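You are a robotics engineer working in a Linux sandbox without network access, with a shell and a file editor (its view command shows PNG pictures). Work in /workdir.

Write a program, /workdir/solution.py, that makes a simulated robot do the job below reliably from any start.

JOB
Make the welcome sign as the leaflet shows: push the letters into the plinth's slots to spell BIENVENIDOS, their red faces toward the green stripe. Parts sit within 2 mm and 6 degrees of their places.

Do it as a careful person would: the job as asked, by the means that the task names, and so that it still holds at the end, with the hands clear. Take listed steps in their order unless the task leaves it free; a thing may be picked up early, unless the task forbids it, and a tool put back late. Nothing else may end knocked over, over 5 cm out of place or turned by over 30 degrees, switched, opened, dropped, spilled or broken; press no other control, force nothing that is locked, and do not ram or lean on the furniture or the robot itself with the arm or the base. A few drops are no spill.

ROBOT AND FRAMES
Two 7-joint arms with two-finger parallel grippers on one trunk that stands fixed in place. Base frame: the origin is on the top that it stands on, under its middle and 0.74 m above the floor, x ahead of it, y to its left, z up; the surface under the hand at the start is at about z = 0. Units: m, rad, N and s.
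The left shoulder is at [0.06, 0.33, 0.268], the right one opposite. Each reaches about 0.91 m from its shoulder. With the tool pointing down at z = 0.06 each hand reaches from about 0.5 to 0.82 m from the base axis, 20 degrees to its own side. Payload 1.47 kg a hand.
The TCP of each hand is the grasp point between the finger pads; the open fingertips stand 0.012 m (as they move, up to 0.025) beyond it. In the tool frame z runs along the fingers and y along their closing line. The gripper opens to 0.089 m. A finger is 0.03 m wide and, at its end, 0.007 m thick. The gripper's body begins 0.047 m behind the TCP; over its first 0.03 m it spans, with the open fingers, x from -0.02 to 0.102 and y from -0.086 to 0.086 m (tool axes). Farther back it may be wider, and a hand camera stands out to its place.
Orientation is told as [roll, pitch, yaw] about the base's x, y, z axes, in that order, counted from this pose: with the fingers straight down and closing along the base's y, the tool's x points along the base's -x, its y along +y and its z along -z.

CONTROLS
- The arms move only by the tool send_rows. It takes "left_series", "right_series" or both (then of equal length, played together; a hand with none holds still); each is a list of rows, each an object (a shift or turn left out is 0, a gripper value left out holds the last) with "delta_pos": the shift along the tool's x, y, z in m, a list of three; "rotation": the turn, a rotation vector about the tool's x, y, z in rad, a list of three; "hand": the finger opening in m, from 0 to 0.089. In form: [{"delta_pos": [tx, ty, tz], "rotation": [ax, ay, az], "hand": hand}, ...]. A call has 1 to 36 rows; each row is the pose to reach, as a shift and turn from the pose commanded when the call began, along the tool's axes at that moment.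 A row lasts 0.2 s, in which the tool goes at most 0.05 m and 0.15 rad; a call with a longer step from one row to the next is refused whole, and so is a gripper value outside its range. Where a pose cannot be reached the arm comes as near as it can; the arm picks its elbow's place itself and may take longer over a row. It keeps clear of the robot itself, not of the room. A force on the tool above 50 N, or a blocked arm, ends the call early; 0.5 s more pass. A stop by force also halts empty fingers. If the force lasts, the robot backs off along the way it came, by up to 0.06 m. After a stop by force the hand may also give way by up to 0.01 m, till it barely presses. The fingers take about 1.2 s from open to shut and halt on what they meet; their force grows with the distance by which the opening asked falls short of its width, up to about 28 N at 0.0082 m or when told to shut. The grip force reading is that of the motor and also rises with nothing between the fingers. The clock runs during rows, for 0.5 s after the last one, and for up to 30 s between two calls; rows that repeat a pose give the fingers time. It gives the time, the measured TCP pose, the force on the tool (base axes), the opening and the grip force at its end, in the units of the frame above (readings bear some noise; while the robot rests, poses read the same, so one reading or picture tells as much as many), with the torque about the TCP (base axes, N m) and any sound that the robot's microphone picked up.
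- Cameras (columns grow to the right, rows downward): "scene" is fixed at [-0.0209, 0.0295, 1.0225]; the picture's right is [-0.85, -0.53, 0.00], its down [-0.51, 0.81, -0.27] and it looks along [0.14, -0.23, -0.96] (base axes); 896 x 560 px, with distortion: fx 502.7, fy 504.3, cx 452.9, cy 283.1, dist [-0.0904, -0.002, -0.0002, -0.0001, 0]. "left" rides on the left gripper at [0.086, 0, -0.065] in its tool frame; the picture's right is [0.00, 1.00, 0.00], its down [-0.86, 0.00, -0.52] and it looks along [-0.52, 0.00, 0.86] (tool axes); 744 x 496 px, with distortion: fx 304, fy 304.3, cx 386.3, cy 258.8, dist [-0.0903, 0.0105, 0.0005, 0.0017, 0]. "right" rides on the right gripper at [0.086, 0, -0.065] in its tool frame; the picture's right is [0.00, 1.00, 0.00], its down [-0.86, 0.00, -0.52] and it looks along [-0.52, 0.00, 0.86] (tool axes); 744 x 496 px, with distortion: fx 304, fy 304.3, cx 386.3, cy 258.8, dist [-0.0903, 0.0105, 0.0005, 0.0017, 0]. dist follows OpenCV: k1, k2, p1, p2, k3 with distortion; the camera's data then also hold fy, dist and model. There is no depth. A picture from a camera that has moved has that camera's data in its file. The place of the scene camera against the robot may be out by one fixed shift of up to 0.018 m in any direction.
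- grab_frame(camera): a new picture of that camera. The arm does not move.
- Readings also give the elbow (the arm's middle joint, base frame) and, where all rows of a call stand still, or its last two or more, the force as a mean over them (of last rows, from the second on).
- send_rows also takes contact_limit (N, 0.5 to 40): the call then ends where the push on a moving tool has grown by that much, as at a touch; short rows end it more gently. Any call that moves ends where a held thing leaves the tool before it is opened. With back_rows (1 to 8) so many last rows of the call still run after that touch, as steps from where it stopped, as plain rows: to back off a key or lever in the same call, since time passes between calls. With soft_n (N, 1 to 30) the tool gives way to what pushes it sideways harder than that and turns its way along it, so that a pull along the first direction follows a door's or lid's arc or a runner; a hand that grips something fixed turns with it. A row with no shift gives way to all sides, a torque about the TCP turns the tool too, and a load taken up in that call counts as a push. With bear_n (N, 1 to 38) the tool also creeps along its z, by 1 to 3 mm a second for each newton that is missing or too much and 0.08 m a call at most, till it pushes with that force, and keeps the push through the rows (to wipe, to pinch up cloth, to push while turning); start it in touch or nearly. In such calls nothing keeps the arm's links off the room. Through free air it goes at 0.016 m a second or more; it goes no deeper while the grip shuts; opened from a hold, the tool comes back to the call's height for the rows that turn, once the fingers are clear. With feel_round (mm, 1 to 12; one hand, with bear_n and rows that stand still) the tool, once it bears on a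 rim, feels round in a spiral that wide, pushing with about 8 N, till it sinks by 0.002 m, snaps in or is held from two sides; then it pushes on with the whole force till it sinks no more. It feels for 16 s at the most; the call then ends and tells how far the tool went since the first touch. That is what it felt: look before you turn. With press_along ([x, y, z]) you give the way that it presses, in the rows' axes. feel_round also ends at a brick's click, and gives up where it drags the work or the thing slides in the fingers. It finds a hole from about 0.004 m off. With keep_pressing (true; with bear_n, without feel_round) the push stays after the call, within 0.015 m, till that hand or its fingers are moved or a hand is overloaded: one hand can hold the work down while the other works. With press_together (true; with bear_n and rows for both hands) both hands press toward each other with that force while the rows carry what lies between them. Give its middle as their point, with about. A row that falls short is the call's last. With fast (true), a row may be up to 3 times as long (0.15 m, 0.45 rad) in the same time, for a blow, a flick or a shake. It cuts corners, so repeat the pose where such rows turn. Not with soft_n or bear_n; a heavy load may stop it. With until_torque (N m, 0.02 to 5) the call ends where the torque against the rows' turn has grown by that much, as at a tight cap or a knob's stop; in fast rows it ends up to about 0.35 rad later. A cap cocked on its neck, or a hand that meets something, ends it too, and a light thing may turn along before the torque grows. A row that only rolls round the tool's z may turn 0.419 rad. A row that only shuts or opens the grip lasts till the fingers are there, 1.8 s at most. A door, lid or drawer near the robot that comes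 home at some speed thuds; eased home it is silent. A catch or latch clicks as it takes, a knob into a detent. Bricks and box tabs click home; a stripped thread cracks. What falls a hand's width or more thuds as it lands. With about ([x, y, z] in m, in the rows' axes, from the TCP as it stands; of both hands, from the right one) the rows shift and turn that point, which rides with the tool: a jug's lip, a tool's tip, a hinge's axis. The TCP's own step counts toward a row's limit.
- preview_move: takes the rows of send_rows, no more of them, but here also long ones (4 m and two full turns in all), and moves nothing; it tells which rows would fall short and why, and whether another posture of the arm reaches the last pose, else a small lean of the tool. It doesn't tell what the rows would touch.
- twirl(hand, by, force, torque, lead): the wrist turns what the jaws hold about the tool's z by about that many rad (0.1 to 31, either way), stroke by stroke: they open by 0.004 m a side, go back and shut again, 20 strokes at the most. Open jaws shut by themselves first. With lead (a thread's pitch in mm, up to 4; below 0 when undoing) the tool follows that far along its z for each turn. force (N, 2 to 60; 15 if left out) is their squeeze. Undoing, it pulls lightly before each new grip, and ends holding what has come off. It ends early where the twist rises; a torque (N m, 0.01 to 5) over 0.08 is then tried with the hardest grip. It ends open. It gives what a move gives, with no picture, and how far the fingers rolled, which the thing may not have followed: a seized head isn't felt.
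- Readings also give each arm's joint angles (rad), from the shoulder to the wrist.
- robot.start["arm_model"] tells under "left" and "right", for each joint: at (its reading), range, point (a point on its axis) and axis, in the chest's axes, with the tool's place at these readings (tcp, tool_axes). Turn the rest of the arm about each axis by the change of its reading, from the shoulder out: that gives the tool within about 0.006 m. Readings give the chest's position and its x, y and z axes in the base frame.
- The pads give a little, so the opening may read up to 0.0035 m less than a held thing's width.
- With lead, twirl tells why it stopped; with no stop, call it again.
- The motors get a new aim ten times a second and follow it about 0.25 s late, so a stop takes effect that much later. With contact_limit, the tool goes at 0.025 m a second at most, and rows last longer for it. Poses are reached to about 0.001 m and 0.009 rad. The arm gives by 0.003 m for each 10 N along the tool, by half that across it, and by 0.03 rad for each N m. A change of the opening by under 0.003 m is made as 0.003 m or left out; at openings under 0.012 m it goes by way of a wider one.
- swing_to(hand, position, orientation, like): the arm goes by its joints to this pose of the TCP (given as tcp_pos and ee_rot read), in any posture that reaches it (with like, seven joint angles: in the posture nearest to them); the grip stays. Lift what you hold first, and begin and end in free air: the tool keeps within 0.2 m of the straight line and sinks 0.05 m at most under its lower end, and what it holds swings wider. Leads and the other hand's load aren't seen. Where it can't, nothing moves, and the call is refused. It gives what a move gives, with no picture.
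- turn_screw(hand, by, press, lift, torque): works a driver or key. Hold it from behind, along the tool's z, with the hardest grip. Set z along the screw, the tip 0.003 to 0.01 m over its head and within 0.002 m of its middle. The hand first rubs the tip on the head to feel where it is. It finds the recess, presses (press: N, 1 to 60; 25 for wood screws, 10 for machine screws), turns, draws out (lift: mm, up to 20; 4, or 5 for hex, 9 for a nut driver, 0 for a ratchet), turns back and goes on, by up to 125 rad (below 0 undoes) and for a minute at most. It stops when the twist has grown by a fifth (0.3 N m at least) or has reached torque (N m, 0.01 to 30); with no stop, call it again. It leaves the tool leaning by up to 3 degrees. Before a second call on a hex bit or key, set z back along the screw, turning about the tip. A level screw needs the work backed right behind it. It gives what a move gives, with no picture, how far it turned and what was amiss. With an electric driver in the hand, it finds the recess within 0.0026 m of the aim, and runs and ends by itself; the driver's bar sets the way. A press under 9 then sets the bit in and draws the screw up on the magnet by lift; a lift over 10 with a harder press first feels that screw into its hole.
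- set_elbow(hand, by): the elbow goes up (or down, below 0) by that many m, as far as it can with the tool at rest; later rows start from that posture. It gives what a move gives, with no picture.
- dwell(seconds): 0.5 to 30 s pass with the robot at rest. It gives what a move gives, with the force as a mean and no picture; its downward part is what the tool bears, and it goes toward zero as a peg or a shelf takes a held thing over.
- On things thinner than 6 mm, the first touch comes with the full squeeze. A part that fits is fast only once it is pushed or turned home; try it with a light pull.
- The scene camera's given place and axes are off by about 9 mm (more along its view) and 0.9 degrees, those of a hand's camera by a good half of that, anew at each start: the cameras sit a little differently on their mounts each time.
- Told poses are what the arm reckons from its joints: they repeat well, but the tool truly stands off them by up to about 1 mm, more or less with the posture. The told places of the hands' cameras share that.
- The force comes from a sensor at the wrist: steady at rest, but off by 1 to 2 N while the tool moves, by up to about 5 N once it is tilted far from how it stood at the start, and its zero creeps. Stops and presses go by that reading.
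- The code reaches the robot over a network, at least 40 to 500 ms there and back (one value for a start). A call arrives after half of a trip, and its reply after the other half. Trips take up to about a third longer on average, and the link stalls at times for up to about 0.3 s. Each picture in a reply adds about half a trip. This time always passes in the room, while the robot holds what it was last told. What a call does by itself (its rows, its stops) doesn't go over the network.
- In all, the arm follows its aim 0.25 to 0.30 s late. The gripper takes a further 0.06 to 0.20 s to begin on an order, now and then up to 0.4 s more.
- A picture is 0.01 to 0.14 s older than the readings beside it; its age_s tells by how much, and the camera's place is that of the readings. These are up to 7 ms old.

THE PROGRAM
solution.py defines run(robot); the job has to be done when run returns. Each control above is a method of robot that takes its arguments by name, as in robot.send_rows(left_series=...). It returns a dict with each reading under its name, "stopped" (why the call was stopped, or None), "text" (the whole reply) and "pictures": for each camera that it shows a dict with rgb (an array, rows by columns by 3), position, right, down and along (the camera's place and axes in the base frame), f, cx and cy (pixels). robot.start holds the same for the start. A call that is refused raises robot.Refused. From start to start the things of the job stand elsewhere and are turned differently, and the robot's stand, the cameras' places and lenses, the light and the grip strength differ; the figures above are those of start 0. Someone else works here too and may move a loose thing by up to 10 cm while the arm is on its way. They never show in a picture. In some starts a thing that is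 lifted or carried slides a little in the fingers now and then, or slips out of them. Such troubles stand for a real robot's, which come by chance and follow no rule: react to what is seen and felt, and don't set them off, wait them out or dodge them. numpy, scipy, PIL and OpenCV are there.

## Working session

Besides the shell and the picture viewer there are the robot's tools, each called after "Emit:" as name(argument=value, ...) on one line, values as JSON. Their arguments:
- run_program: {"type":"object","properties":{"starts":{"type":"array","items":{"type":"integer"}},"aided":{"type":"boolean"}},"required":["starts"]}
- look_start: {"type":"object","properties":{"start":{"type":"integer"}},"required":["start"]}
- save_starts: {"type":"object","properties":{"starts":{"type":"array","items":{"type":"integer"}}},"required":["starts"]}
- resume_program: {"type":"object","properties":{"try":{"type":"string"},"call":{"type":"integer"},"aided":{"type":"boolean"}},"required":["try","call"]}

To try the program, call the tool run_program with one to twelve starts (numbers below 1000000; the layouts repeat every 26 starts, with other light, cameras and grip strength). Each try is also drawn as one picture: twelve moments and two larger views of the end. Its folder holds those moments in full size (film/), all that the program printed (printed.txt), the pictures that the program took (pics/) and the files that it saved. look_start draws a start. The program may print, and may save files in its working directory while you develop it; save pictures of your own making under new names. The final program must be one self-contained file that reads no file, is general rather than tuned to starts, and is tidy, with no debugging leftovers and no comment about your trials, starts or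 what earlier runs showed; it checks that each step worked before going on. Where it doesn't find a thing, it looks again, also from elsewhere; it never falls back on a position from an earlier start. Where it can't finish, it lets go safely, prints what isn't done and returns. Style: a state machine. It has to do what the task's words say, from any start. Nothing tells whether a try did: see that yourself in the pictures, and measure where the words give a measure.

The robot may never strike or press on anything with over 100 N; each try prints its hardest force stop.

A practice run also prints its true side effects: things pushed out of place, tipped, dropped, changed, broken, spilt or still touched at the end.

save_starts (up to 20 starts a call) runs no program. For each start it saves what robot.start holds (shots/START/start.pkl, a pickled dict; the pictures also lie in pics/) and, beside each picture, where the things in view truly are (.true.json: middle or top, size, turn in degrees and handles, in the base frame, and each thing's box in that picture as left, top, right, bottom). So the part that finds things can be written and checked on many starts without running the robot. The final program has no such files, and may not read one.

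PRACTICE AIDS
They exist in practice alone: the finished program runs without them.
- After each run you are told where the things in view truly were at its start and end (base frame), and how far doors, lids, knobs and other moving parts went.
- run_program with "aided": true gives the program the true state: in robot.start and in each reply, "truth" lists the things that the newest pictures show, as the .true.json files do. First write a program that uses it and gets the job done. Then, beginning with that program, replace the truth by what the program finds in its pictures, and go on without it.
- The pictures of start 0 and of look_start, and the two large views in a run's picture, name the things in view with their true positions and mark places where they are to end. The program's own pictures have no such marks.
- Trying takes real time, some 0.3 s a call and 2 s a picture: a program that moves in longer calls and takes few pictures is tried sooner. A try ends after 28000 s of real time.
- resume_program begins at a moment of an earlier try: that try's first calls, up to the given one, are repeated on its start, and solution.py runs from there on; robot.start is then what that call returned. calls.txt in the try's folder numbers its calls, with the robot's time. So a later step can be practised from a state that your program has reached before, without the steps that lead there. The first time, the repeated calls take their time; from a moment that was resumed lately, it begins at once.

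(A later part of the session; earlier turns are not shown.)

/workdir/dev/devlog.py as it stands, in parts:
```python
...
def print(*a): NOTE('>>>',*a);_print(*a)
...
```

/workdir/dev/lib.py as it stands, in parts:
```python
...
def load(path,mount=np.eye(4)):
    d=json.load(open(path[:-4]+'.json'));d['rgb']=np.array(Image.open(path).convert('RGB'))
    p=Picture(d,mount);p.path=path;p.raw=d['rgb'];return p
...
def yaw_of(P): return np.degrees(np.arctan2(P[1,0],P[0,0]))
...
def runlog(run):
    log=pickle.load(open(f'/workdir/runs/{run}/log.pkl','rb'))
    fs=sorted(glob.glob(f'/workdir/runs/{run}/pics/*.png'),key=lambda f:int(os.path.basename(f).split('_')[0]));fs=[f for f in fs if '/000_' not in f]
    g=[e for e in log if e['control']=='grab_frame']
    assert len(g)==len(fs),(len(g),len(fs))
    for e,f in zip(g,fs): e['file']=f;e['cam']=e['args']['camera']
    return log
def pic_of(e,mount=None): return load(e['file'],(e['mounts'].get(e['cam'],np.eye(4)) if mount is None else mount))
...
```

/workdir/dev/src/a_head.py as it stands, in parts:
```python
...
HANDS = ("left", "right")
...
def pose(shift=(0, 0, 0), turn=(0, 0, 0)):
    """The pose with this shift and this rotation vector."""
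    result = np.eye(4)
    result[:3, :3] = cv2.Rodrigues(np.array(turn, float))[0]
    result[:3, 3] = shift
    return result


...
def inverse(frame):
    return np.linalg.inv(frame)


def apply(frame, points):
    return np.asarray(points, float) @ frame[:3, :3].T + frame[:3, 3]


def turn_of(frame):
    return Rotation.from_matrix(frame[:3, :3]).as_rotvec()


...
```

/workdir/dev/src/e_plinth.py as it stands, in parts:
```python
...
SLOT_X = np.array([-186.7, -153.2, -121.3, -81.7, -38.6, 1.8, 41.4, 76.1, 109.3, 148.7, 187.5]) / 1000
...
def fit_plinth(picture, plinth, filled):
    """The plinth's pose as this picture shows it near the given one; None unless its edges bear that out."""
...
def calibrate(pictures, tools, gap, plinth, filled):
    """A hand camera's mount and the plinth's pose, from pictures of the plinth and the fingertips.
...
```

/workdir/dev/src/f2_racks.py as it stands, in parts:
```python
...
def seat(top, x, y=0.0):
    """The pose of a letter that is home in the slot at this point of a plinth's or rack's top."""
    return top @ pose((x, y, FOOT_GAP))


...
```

View /workdir/dev/m1.png

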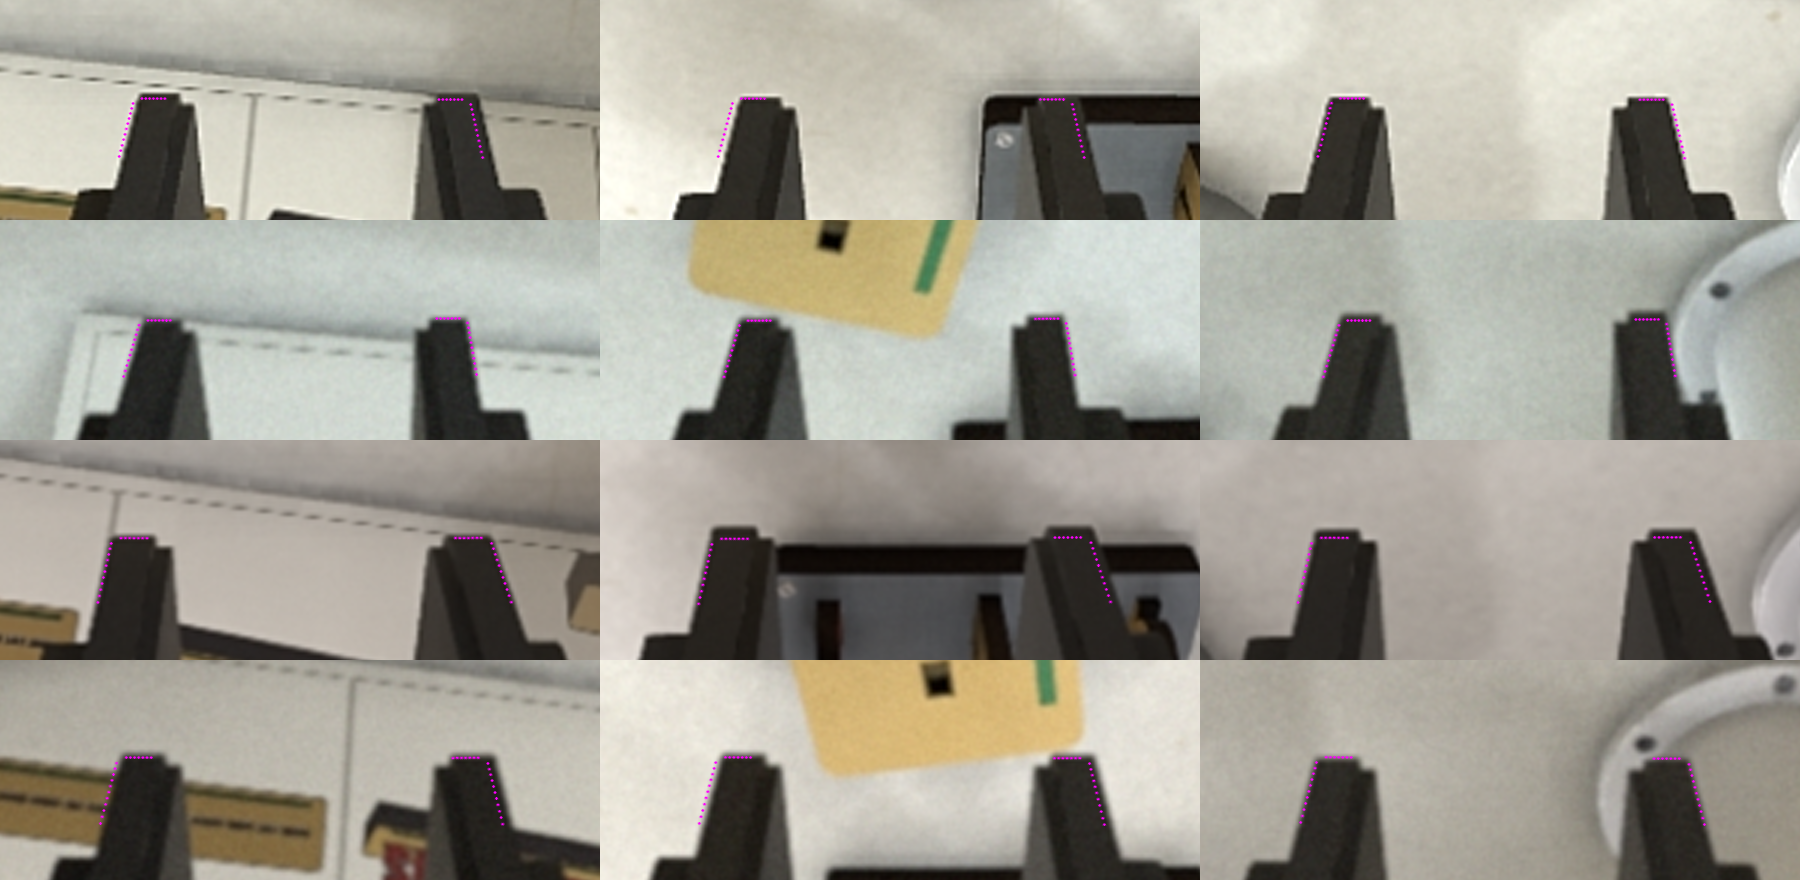

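```bash
cd /workdir/dev; cat > /tmp/t30.py <<'E'
exec(open('/workdir/dev/lib.py').read())
for run in ('017_start0','017_start2'):
    log=runlog(run)
    for h in HANDS:
        es=[e for e in log if e['control']=='grab_frame' and e['cam']==h][:14]
        for e in es:
            p=pic_of(e,np.eye(4));T=e['tools'][h]
            D=inverse(T)@p.told
            print(run,h,e['n'],(D[:3,3]*1000).round(2),(turn_of(D)*1000).round(1),round(yaw_of(T@TOOL_DOWN4) if 0 else yaw_of(T)))
print(json.load(open(es[0]['file'][:-4]+'.json')))
print(es[0]['reply'].keys(), es[0]['reply']['text'])
E
python3 /tmp/t30.py
```

```text
017_start0 left 8 [ 86.84   0.05 -64.81] [-425.3 -423.5 1530.9] 180
017_start0 left 28 [ 86.96   0.44 -64.45] [-428.4 -425.4 1530.4] -180
017_start0 left 30 [ 86.1    0.95 -64.1 ] [-426.6 -428.6 1532.9] -90
017_start0 left 32 [ 85.93  -0.42 -63.93] [-425.4 -429.  1530.2] 0
017_start0 left 35 [ 86.69   0.5  -64.87] [-425.3 -424.6 1529.9] 180
017_start0 left 37 [ 86.62   0.1  -64.93] [-422.5 -428.8 1529.7] -180
017_start0 left 39 [ 87.21   0.53 -64.59] [-426.8 -430.3 1530. ] -180
017_start0 right 15 [ 85.9   -0.33 -65.16] [-426.4 -425.5 1530.3] -180
017_start0 right 17 [ 86.83  -0.28 -65.23] [-425.9 -429.1 1531.2] -90
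017_start0 right 20 [ 86.87  -0.16 -64.87] [-423.7 -426.9 1528.7] 0
017_start0 right 46 [ 85.79  -0.75 -65.33] [-428.2 -426.5 1530. ] 180
017_start0 right 48 [ 85.8   -0.48 -64.85] [-425.3 -426.3 1531.6] 180
017_start0 right 50 [ 85.87  -0.61 -64.86] [-425.5 -424.9 1530.4] -180
017_start0 right 53 [ 86.47  -0.21 -65.47] [-425.2 -425.6 1531.6] -90
017_start0 right 61 [ 87.01  -0.52 -64.94] [-427.2 -426.2 1529.9] -105
017_start0 right 63 [ 86.64  -0.73 -65.14] [-427.2 -426.  1529.8] -105
017_start0 right 70 [ 86.53  -0.19 -65.23] [-427.6 -426.3 1530. ] -90
017_start0 right 78 [ 86.67  -0.45 -65.1 ] [-426.  -427.6 1529.7] -105
017_start0 right 80 [ 86.52  -0.75 -65.3 ] [-427.8 -426.9 1529.7] -105
017_start0 right 87 [ 87.2   -0.34 -64.8 ] [-426.5 -426.8 1530.3] -90
017_start0 right 95 [ 86.8   -0.36 -64.73] [-426.8 -428.3 1530.5] -105
017_start2 left 8 [ 87.61   0.46 -64.75] [-426.2 -428.  1527.3] 180
017_start2 left 28 [ 87.2   0.4 -64.4] [-424.5 -426.1 1526.7] 180
017_start2 left 30 [ 85.83   0.77 -64.13] [-426.1 -427.1 1529.5] -90
017_start2 left 32 [ 85.6    0.02 -64.7 ] [-424.4 -426.4 1529. ] 0
017_start2 left 35 [ 86.69  -0.19 -64.27] [-426.3 -425.3 1526.1] 180
017_start2 left 37 [ 87.25   0.09 -64.84] [-427.5 -425.  1528. ] 180
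017_start2 left 39 [ 87.18   0.82 -64.86] [-424.1 -425.8 1529.9] -180
017_start2 left 62 [ 87.17   0.61 -64.45] [-425.2 -426.9 1527.7] 180
017_start2 left 76 [ 86.93  -0.09 -64.62] [-426.7 -425.3 1526.7] 180
017_start2 left 78 [ 87.03   0.19 -64.85] [-425.5 -426.5 1529.2] -180
017_start2 left 80 [ 87.25   0.02 -64.64] [-425.4 -423.7 1527.8] -180
017_start2 left 82 [ 85.36  -0.1  -64.58] [-423.8 -426.  1531.2] 0
017_start2 right 13 [ 85.76  -0.61 -64.93] [-427.  -427.5 1528. ] -180
017_start2 right 16 [ 85.6   -0.53 -65.56] [-425.6 -426.7 1527.7] -180
017_start2 right 18 [ 86.7   -0.66 -65.3 ] [-425.2 -425.1 1528.9] -90
017_start2 right 20 [ 87.03   0.83 -65.42] [-425.5 -428.2 1528.9] 0
017_start2 right 46 [ 85.78  -0.48 -65.04] [-427.5 -424.9 1527.4] 180
017_start2 right 48 [ 85.52  -0.71 -65.59] [-426.2 -428.2 1526.2] 180
017_start2 right 50 [ 85.17  -0.59 -65.27] [-424.9 -423.9 1528.2] -180
017_start2 right 53 [ 85.82  -0.73 -64.84] [-427.3 -423.8 1528.5] 180
017_start2 right 69 [ 85.48  -0.67 -65.  ] [-426.4 -431.2 1525.8] 180
017_start2 right 88 [ 85.54  -0.06 -64.99] [-424.1 -427.5 1528.2] 180
017_start2 right 90 [ 85.53  -0.18 -65.28] [-425.1 -426.7 1528.4] 180
017_start2 right 92 [ 85.14  -0.56 -65.04] [-425.  -422.9 1529.1] 180
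017_start2 right 94 [ 86.45   0.46 -65.09] [-425.8 -426.1 1529. ] 0
017_start2 right 96 [ 86.81  -0.63 -65.36] [-426.2 -423.7 1527.3] -90
{'position': [0.0312, -0.5004, 0.2985], 'right': [-0.0026, 1.0, -0.0033], 'down': [0.7523, 0.004, 0.6588], 'along': [0.6588, -0.0008, -0.7523], 'f': 304.0, 'cx': 386.3, 'cy': 258.8, 'fy': 304.3, 'dist': [-0.0903, 0.0105, 0.0005, 0.0017, 0], 'model': 'radial', 'age_s': 0.065}
dict_keys(['stopped', 'text', 'taken', 'truth']) taken
```

```bash
cd /workdir/dev; cat > /tmp/t31.py <<'E'
exec(open('/workdir/dev/lib.py').read())
def NOTE(*a):pass
d=[]
for run in ('017_start0','017_start1','017_start2','017_start3'):
    log=[e for e in runlog(run) if 'reply' in e and e['control']!='grab_frame']
    for a,b in zip(log,log[1:]):
        ha=a['args'].get('hand') or ('left' if 'left_series' in a['args'] else 'right')
        hb=b['args'].get('hand') or ('left' if 'left_series' in b['args'] else 'right')
        if ha!=hb:
            D=inverse(a['tools'][ha])@b['tools'][ha];d.append((a['control'],*(D[:3,3]*1000).round(2),*(turn_of(D)*1000).round(1)))
for x in d[:30]: print(*x)
E
python3 /tmp/t31.py; cat > /tmp/t32.py <<'E'
exec(open('/workdir/dev/lib.py').read())
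def NOTE(*a):pass
NOM=pose((0.086,0,-0.065));a=np.arcsin(0.5157)
NOM[:3,:3]=np.column_stack(((0,1,0),(-np.cos(a),0,-np.sin(a)),(-np.sin(a),0,np.cos(a))))
print(turn_of(NOM))
def pic2(e,M,h2):
    p=pic_of(e,M)
    if h2: p.told=e['tools'][e['cam']]@NOM
    return p
for run in ('017_start0','017_start1','017_start2','017_start3'):
    log=runlog(run);Ms={}
    for h in HANDS:
        es=[e for e in log if e['control']=='grab_frame' and e['cam']==h and abs(e['tools'][h][2,2]+1)<1e-3 and e['gaps'][h]>0.02 and e['tools'][h][2,3]<0.25][:3]
        Ts=[e['tools'][h] for e in es];g=es[0]['gaps'][h]
        Ms[h,0]=log[-1]['mounts'][h]
        Ms[h,1],P=calibrate([pic2(e,np.eye(4),1) for e in es],Ts,g,log[-1]['job']['plinth'],0)
        print(run,h,Ms[h,0][:3,3]*1000,Ms[h,1][:3,3]*1000,turn_of(Ms[h,0])*1000,turn_of(Ms[h,1])*1000)
    last=None
    for i,e in enumerate(log):
        if e['control']=='grab_frame': last=e
        if e['control']=='send_rows' and e['args'].get('soft_n'):
            h=last['cam'];J=e['job'];out=[]
            for h2 in (0,1):
                P=fit_plinth(pic2(last,Ms[h,h2],h2),J['plinth'],J['filled'])
                D=inverse(seat(P,SLOT_X[J['filled']]))@e['tools'][h]@J['hold']
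                out.append((apply(D,(0,0,-0.006))[:2]*1000).round(2))
            F=J['plinth'][:3,:3].T@np.array(e['reply'][h+'_force'])
            print('  ',J['letter'],h,*out,F.round(1),'feel' if log[i-1]['args'].get('feel_round') else '', 'touch' if any(x['args'].get('contact_limit')==3 for x in log[i-7:i]) else '')
E
python3 /tmp/t32.py
```

```text
send_rows -0.3 -0.0 -0.1 -1.0 2.0 -0.0
swing_to -0.54 0.89 -0.79 0.0 -0.0 -0.0
swing_to 0.09 -0.2 -0.1 0.0 1.0 4.0
swing_to -0.1 -0.1 0.1 -0.0 0.0 -1.0
swing_to -0.51 -0.18 0.01 -5.0 5.0 -0.1
send_rows 0.1 -0.1 0.2 -2.0 2.0 -0.0
swing_to -0.2 -0.11 -0.3 -0.0 2.0 -2.0
swing_to 0.1 0.1 0.1 -0.0 -0.0 -2.0
swing_to 0.1 0.0 0.1 2.0 0.0 -0.0
swing_to -0.12 -0.5 -0.19 -2.0 2.0 -0.0
swing_to 0.2 0.01 -0.0 0.0 -0.0 0.0
swing_to -0.19 0.31 -0.1 -0.0 -0.0 -0.0
send_rows -0.6 -0.5 -0.3 -2.0 2.0 -0.0
swing_to -0.99 -0.15 0.71 2.0 2.0 -2.0
swing_to -1.07 0.74 -0.9 -2.0 -2.0 0.0
swing_to 0.0 0.0 0.0 -0.0 2.0 0.0
swing_to 0.26 -0.91 -0.19 -0.0 1.0 -2.0
swing_to 0.1 0.0 0.1 0.0 -2.0 2.0
swing_to 0.1 -0.1 0.1 0.0 -2.0 0.0
swing_to 0.2 0.11 0.1 0.0 -0.0 -0.0
swing_to -0.32 -0.39 0.1 -2.0 -0.0 -2.0
send_rows -0.7 -0.5 0.2 -2.0 2.0 -0.0
swing_to -0.02 0.31 -0.6 7.0 3.0 0.0
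swing_to -0.0 -0.0 -0.2 0.0 0.0 2.0
swing_to -1.02 0.37 -0.89 2.0 1.0 -4.0
swing_to -0.02 -0.5 -0.2 -0.0 1.0 -0.0
swing_to 0.2 0.01 0.1 0.0 -0.0 2.0
swing_to 0.21 0.38 -0.81 -5.0 2.0 -0.0
[-0.4246 -0.4246  1.5288]
017_start0 left [ 1.006   0.2992 -6.2824] [ 0.8867  0.4814 -5.3055] [-6.1652  3.2827 -5.4965] [-5.319   2.0497 -0.9112]
017_start0 right [ 7.1944 -0.9384 -9.4993] [  7.3342  -0.9784 -10.3777] [-0.2127  1.7454  6.269 ] [-1.9292 -1.9836 10.9618]
   B right [ 0.37 -0.1 ] [0.49 0.03] [ 1.5 -1.3 10.1]  
   I right [-0.45  0.07] [-0.57  0.21] [ 1.1 -0.4  9.5]  
   E right [0.37 0.4 ] [0.32 0.26] [ 0.9 -0.6  9.8]  
   N right [-0.34  0.07] [-0.19  0.12] [1.1 0.  8.8]  
   V right [0.08 0.67] [0.05 0.75] [ 1.2 -2.  10.8] feel 
   E right [ 0.41 -0.19] [0.95 0.14] [ 0.1 -2.5 11.3]  
   N right [-0.31  0.23] [-0.19  0.25] [ 2.1 -1.  10. ]  
   I right [0.17 0.04] [0.31 0.24] [ 1.5 -1.7 11.6]  
   D right [0.23 0.33] [0.34 0.25] [ 2.2 -1.9 12.3]  
   O right [-0.03  0.52] [0.03 0.19] [ 1.6 -2.4 12.1]  
   S right [ 0.19 -0.22] [0.38 0.16] [ 2.  -1.   8.1] feel 
017_start1 left [-3.8768  3.243   6.4074] [-3.9936  3.9944  7.3098] [-5.2669  1.7117  0.3767] [-2.5562 -0.1666  2.7233]
017_start1 right [ 0.5915 -2.2345  3.9752] [ 0.5379 -1.7147  4.4273] [-4.6554 -7.506  -0.9813] [-4.0394 -9.5323  0.8616]
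   B right [-0.16  0.55] [ 0.33 -0.29] [ 0.9 -1.1 10.4]  
   I right [-0.47  0.39] [-0.27 -0.43] [ 0.3 -0.9  8.6]  
   E right [0.18 0.29] [ 0.56 -0.17] [0.9 0.6 7.7] feel 
   N right [0.2  0.88] [0.6 0.6] [ 0.3 -0.1  8.2] feel 
   V right [-0.17  0.79] [0.33 0.02] [ 1.1 -0.9 11.2]  
   E right [0.08 0.65] [ 0.52 -0.29] [ 1.9 -0.4  9.5] feel 
   N right [-0.79  0.55] [-0.17 -0.05] [0.  0.1 8.9]  
   I right [-0.22  0.51] [-0.22 -0.11] [ 2.8 -0.2  9. ]  
   D right [0.06 0.38] [ 0.42 -0.03] [1.5 0.1 8.1]  
   O left [-0.15 -0.08] [1.16 0.2 ] [-2.  -0.3  9.4]  
   S right [0.44 0.3 ] [0.55 0.11] [-1.1 -0.6 11.1]  
017_start2 left [-1.7848 -7.1169 -3.2421] [-2.2443 -7.1962 -2.6425] [ -1.9776  -7.2943 -10.8798] [ -2.2888  -6.96   -13.1816]
017_start2 right [-3.8661 -5.9102  6.8201] [-4.1559 -5.4052  6.6609] [-6.9113  3.8799  0.1507] [-7.3081  3.7319 -1.1159]
   B right [-0.55  0.58] [-0.56 -0.25] [ 0.8  1.1 10. ] feel touch
   I right [2.07 0.5 ] [ 1.54 -0.08] [ 1.3  0.7 10.5] feel 
017_start3 left [ 0.9895  4.9588 -2.9646] [ 0.9145  4.9023 -2.8305] [0.7291 6.6837 4.8757] [0.1941 5.4494 6.2002]
017_start3 right [ 2.655  -2.3715  7.0376] [ 2.3293 -2.0918  6.9483] [ 1.4645 -3.0287 -9.6614] [ 0.4587 -2.9542 -7.0327]
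   B right [-1.53  0.24] [-0.45  0.08] [-0.5  1.1  9.2] feel 
   I right [-2.02  3.08] [-1.11  2.91] [-1.2  0.6 12.4] feel touch
   E right [-0.96  0.38] [0.2  0.12] [0.6 0.5 8.6] feel 
   N right [-0.4 -0.2] [ 0.69 -0.09] [-0.9  1.6 10.6]  touch
   V right [-0.37  0.04] [ 0.91 -0.32] [1.1 1.4 9.7] feel 
   E right [0.19 0.17] [1.37 0.11] [-2.6 -0.3 11.9]  touch
   N right [-0.98  0.11] [ 0.54 -0.2 ] [0.6 0.4 9.5] feel 
   I right [-0.38  0.21] [ 0.94 -0.03] [-1.  -0.2 11.5]  
   D right [-0.19 -0.03] [ 1.48 -0.13] [-0.   1.3  9.9] feel touch
   O left [ 0.9  -0.19] [0.44 0.12] [ 1.5  0.9 11.9]  
   S right [-0.11  0.31] [ 0.92 -0.12] [-0.9  0.3  8.7]  touch
```

```bash
cd /workdir; ls shots | tr '\n' ' '; python3 - <<'E'
import json,glob,os
for d in sorted(glob.glob('shots/*'),key=lambda s:int(s.split('/')[1])):
    f=glob.glob(d+'/**/*scene.true.json',recursive=True)
    if not f: print(d,os.listdir(d));continue
    t=json.load(open(f[0]))
    if d.endswith('/0'): print(json.dumps(t)[:2500])
    t=t if isinstance(t,list) else t.get('things',t)
    print(d,[(x['name'][-14:],x.get('centre') or x.get('top'),x.get('turn') or x.get('yaw')) for x in t if ('leaf' in x['name'] or 'plinth' in x['name'] or 'instr' in x['name'])])
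E
```

```text
0 1 10 12 13 14 15 16 17 18 19 2 20 21 22 23 24 25 26 27 28 3 4 5 6 7 8 9 {"time_s": 0.0, "things": [{"name": "sign plinth", "centre": [0.244, -0.181, 0.019], "size": [0.445, 0.09, 0.038], "yaw": -106.0, "tilt": 0, "foot_top_z": [0.0, 0.038], "box": [284, 200, 445, 349]}, {"name": "red letter b", "centre": [0.175, -0.52, 0.043], "size": [0.035, 0.009, 0.073], "yaw": -90.0, "tilt": 0, "foot_top_z": [0.007, 0.08], "box": [494, 138, 506, 150]}, {"name": "red letter i", "centre": [0.175, 0.21, 0.043], "size": [0.022, 0.009, 0.073], "yaw": -90.0, "tilt": 0, "foot_top_z": [0.007, 0.08], "box": [283, 439, 302, 452]}, {"name": "red letter e", "centre": [0.235, 0.15, 0.043], "size": [0.032, 0.009, 0.073], "yaw": -90.0, "tilt": 0, "foot_top_z": [0.007, 0.08], "box": [274, 390, 298, 410]}, {"name": "red letter n", "centre": [0.115, -0.46, 0.043], "size": [0.037, 0.009, 0.073], "yaw": -90.0, "tilt": 0, "foot_top_z": [0.007, 0.08]}, {"name": "red letter v", "centre": [0.115, 0.21, 0.043], "size": [0.039, 0.009, 0.073], "yaw": -90.0, "tilt": 0, "foot_top_z": [0.007, 0.08], "box": [306, 453, 330, 477]}, {"name": "red letter e", "centre": [0.235, -0.52, 0.043], "size": [0.032, 0.009, 0.073], "yaw": -90.0, "tilt": 0, "foot_top_z": [0.007, 0.08], "box": [469, 123, 482, 147]}, {"name": "red letter n", "centre": [0.175, 0.15, 0.043], "size": [0.037, 0.009, 0.073], "yaw": -90.0, "tilt": 0, "foot_top_z": [0.007, 0.08], "box": [299, 408, 323, 429]}, {"name": "red letter i", "centre": [0.175, -0.46, 0.043], "size": [0.022, 0.009, 0.073], "yaw": -90.0, "tilt": 0, "foot_top_z": [0.007, 0.08]}, {"name": "red letter d", "centre": [0.115, -0.52, 0.043], "size": [0.034, 0.009, 0.073], "yaw": -90.0, "tilt": 0, "foot_top_z": [0.007, 0.08], "box": [522, 152, 529, 160]}, {"name": "red letter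 o", "centre": [0.235, 0.21, 0.043], "size": [0.034, 0.009, 0.073], "yaw": -90.0, "tilt": 0, "foot_top_z": [0.007, 0.08], "box": [255, 417, 279, 437]}, {"name": "red letter s", "centre": [0.115, 0.15, 0.043], "size": [0.033, 0.009, 0.073], "yaw": -90.0, "tilt": 0, "foot_top_z": [0.007, 0.08], "box": [327, 427, 347, 446]}, {"name": "leaflet", "centre": [0.504, -0.119, 0.133], "size": [0.42, 0.193, 0.265], "yaw": -97.0, "tilt": 0, "foot_top_z": [0.0, 0.265], "box": [108, 66, 370, 326]}]}
shots/0 [('sign plinth', [0.244, -0.181, 0.019], -106.0), ('leaflet', [0.504, -0.119, 0.133], -97.0)]
shots/1 [('sign plinth', [0.241, -0.189, 0.019], -81.0), ('leaflet', [0.465, -0.161, 0.133], -99.0)]
shots/2 [('sign plinth', [0.301, -0.275, 0.019], 91.0), ('leaflet', [0.508, -0.168, 0.133], -92.0)]
shots/3 [('sign plinth', [0.26, -0.15, 0.019], 81.0), ('leaflet', [0.48, -0.135, 0.133], -85.0)]
shots/4 [('sign plinth', [0.233, -0.121, 0.019], 108.0), ('leaflet', [0.505, -0.089, 0.133], -85.0)]
shots/5 [('sign plinth', [0.217, -0.172, 0.019], -80.0), ('leaflet', [0.512, -0.183, 0.133], -87.0)]
shots/6 [('sign plinth', [0.222, -0.182, 0.019], -93.0), ('leaflet', [0.437, -0.174, 0.133], -100.0)]
shots/7 [('sign plinth', [0.233, -0.206, 0.019], -78.0), ('leaflet', [0.482, -0.258, 0.133], -95.0)]
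shots/8 [('sign plinth', [0.216, -0.208, 0.019], 93.0), ('leaflet', [0.433, -0.077, 0.133], -95.0)]
shots/9 [('sign plinth', [0.226, -0.156, 0.019], -89.0), ('leaflet', [0.497, -0.144, 0.133], -94.0)]
shots/10 [('sign plinth', [0.217, -0.147, 0.019], 99.0), ('leaflet', [0.469, -0.11, 0.133], -106.0)]
shots/12 [('sign plinth', [0.202, -0.181, 0.019], -81.0), ('leaflet', [0.482, -0.124, 0.133], -82.0)]
shots/13 [('sign plinth', [0.203, -0.192, 0.019], -86.0), ('leaflet', [0.469, -0.221, 0.133], -97.0)]
shots/14 [('sign plinth', [0.24, -0.145, 0.019], 82.0), ('leaflet', [0.505, -0.124, 0.133], -84.0)]
shots/15 [('sign plinth', [0.206, -0.207, 0.019], 89.0), ('leaflet', [0.409, -0.225, 0.133], -98.0)]
shots/16 [('sign plinth', [0.248, -0.181, 0.019], -100.0), ('leaflet', [0.487, -0.097, 0.133], -94.0)]
shots/17 [('sign plinth', [0.221, -0.197, 0.019], -90.0), ('leaflet', [0.417, -0.258, 0.133], -90.0)]
shots/18 [('sign plinth', [0.194, -0.206, 0.019], -92.0), ('leaflet', [0.385, -0.054, 0.133], -94.0)]
shots/19 [('sign plinth', [0.211, -0.135, 0.019], -96.0), ('leaflet', [0.494, -0.095, 0.133], -90.0)]
shots/20 [('sign plinth', [0.233, -0.187, 0.019], -89.0), ('leaflet', [0.482, -0.108, 0.133], -85.0)]
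shots/21 [('sign plinth', [0.219, -0.164, 0.019], -90.0), ('leaflet', [0.489, -0.161, 0.133], -99.0)]
shots/22 [('sign plinth', [0.222, -0.167, 0.019], -93.0), ('leaflet', [0.446, -0.179, 0.133], -87.0)]
shots/23 [('sign plinth', [0.222, -0.179, 0.019], -89.0), ('leaflet', [0.442, -0.128, 0.133], -94.0)]
shots/24 [('sign plinth', [0.21, -0.197, 0.019], -94.0), ('leaflet', [0.486, -0.247, 0.133], -83.0)]
shots/25 [('sign plinth', [0.255, -0.112, 0.019], -77.0), ('leaflet', [0.5, -0.138, 0.133], -86.0)]
shots/26 [('sign plinth', [0.244, -0.181, 0.019], -106.0), ('leaflet', [0.504, -0.119, 0.133], -97.0)]
shots/27 [('sign plinth', [0.241, -0.189, 0.019], -81.0), ('leaflet', [0.465, -0.161, 0.133], -99.0)]
shots/28 [('sign plinth', [0.301, -0.275, 0.019], 91.0), ('leaflet', [0.508, -0.168, 0.133], -92.0)]
```

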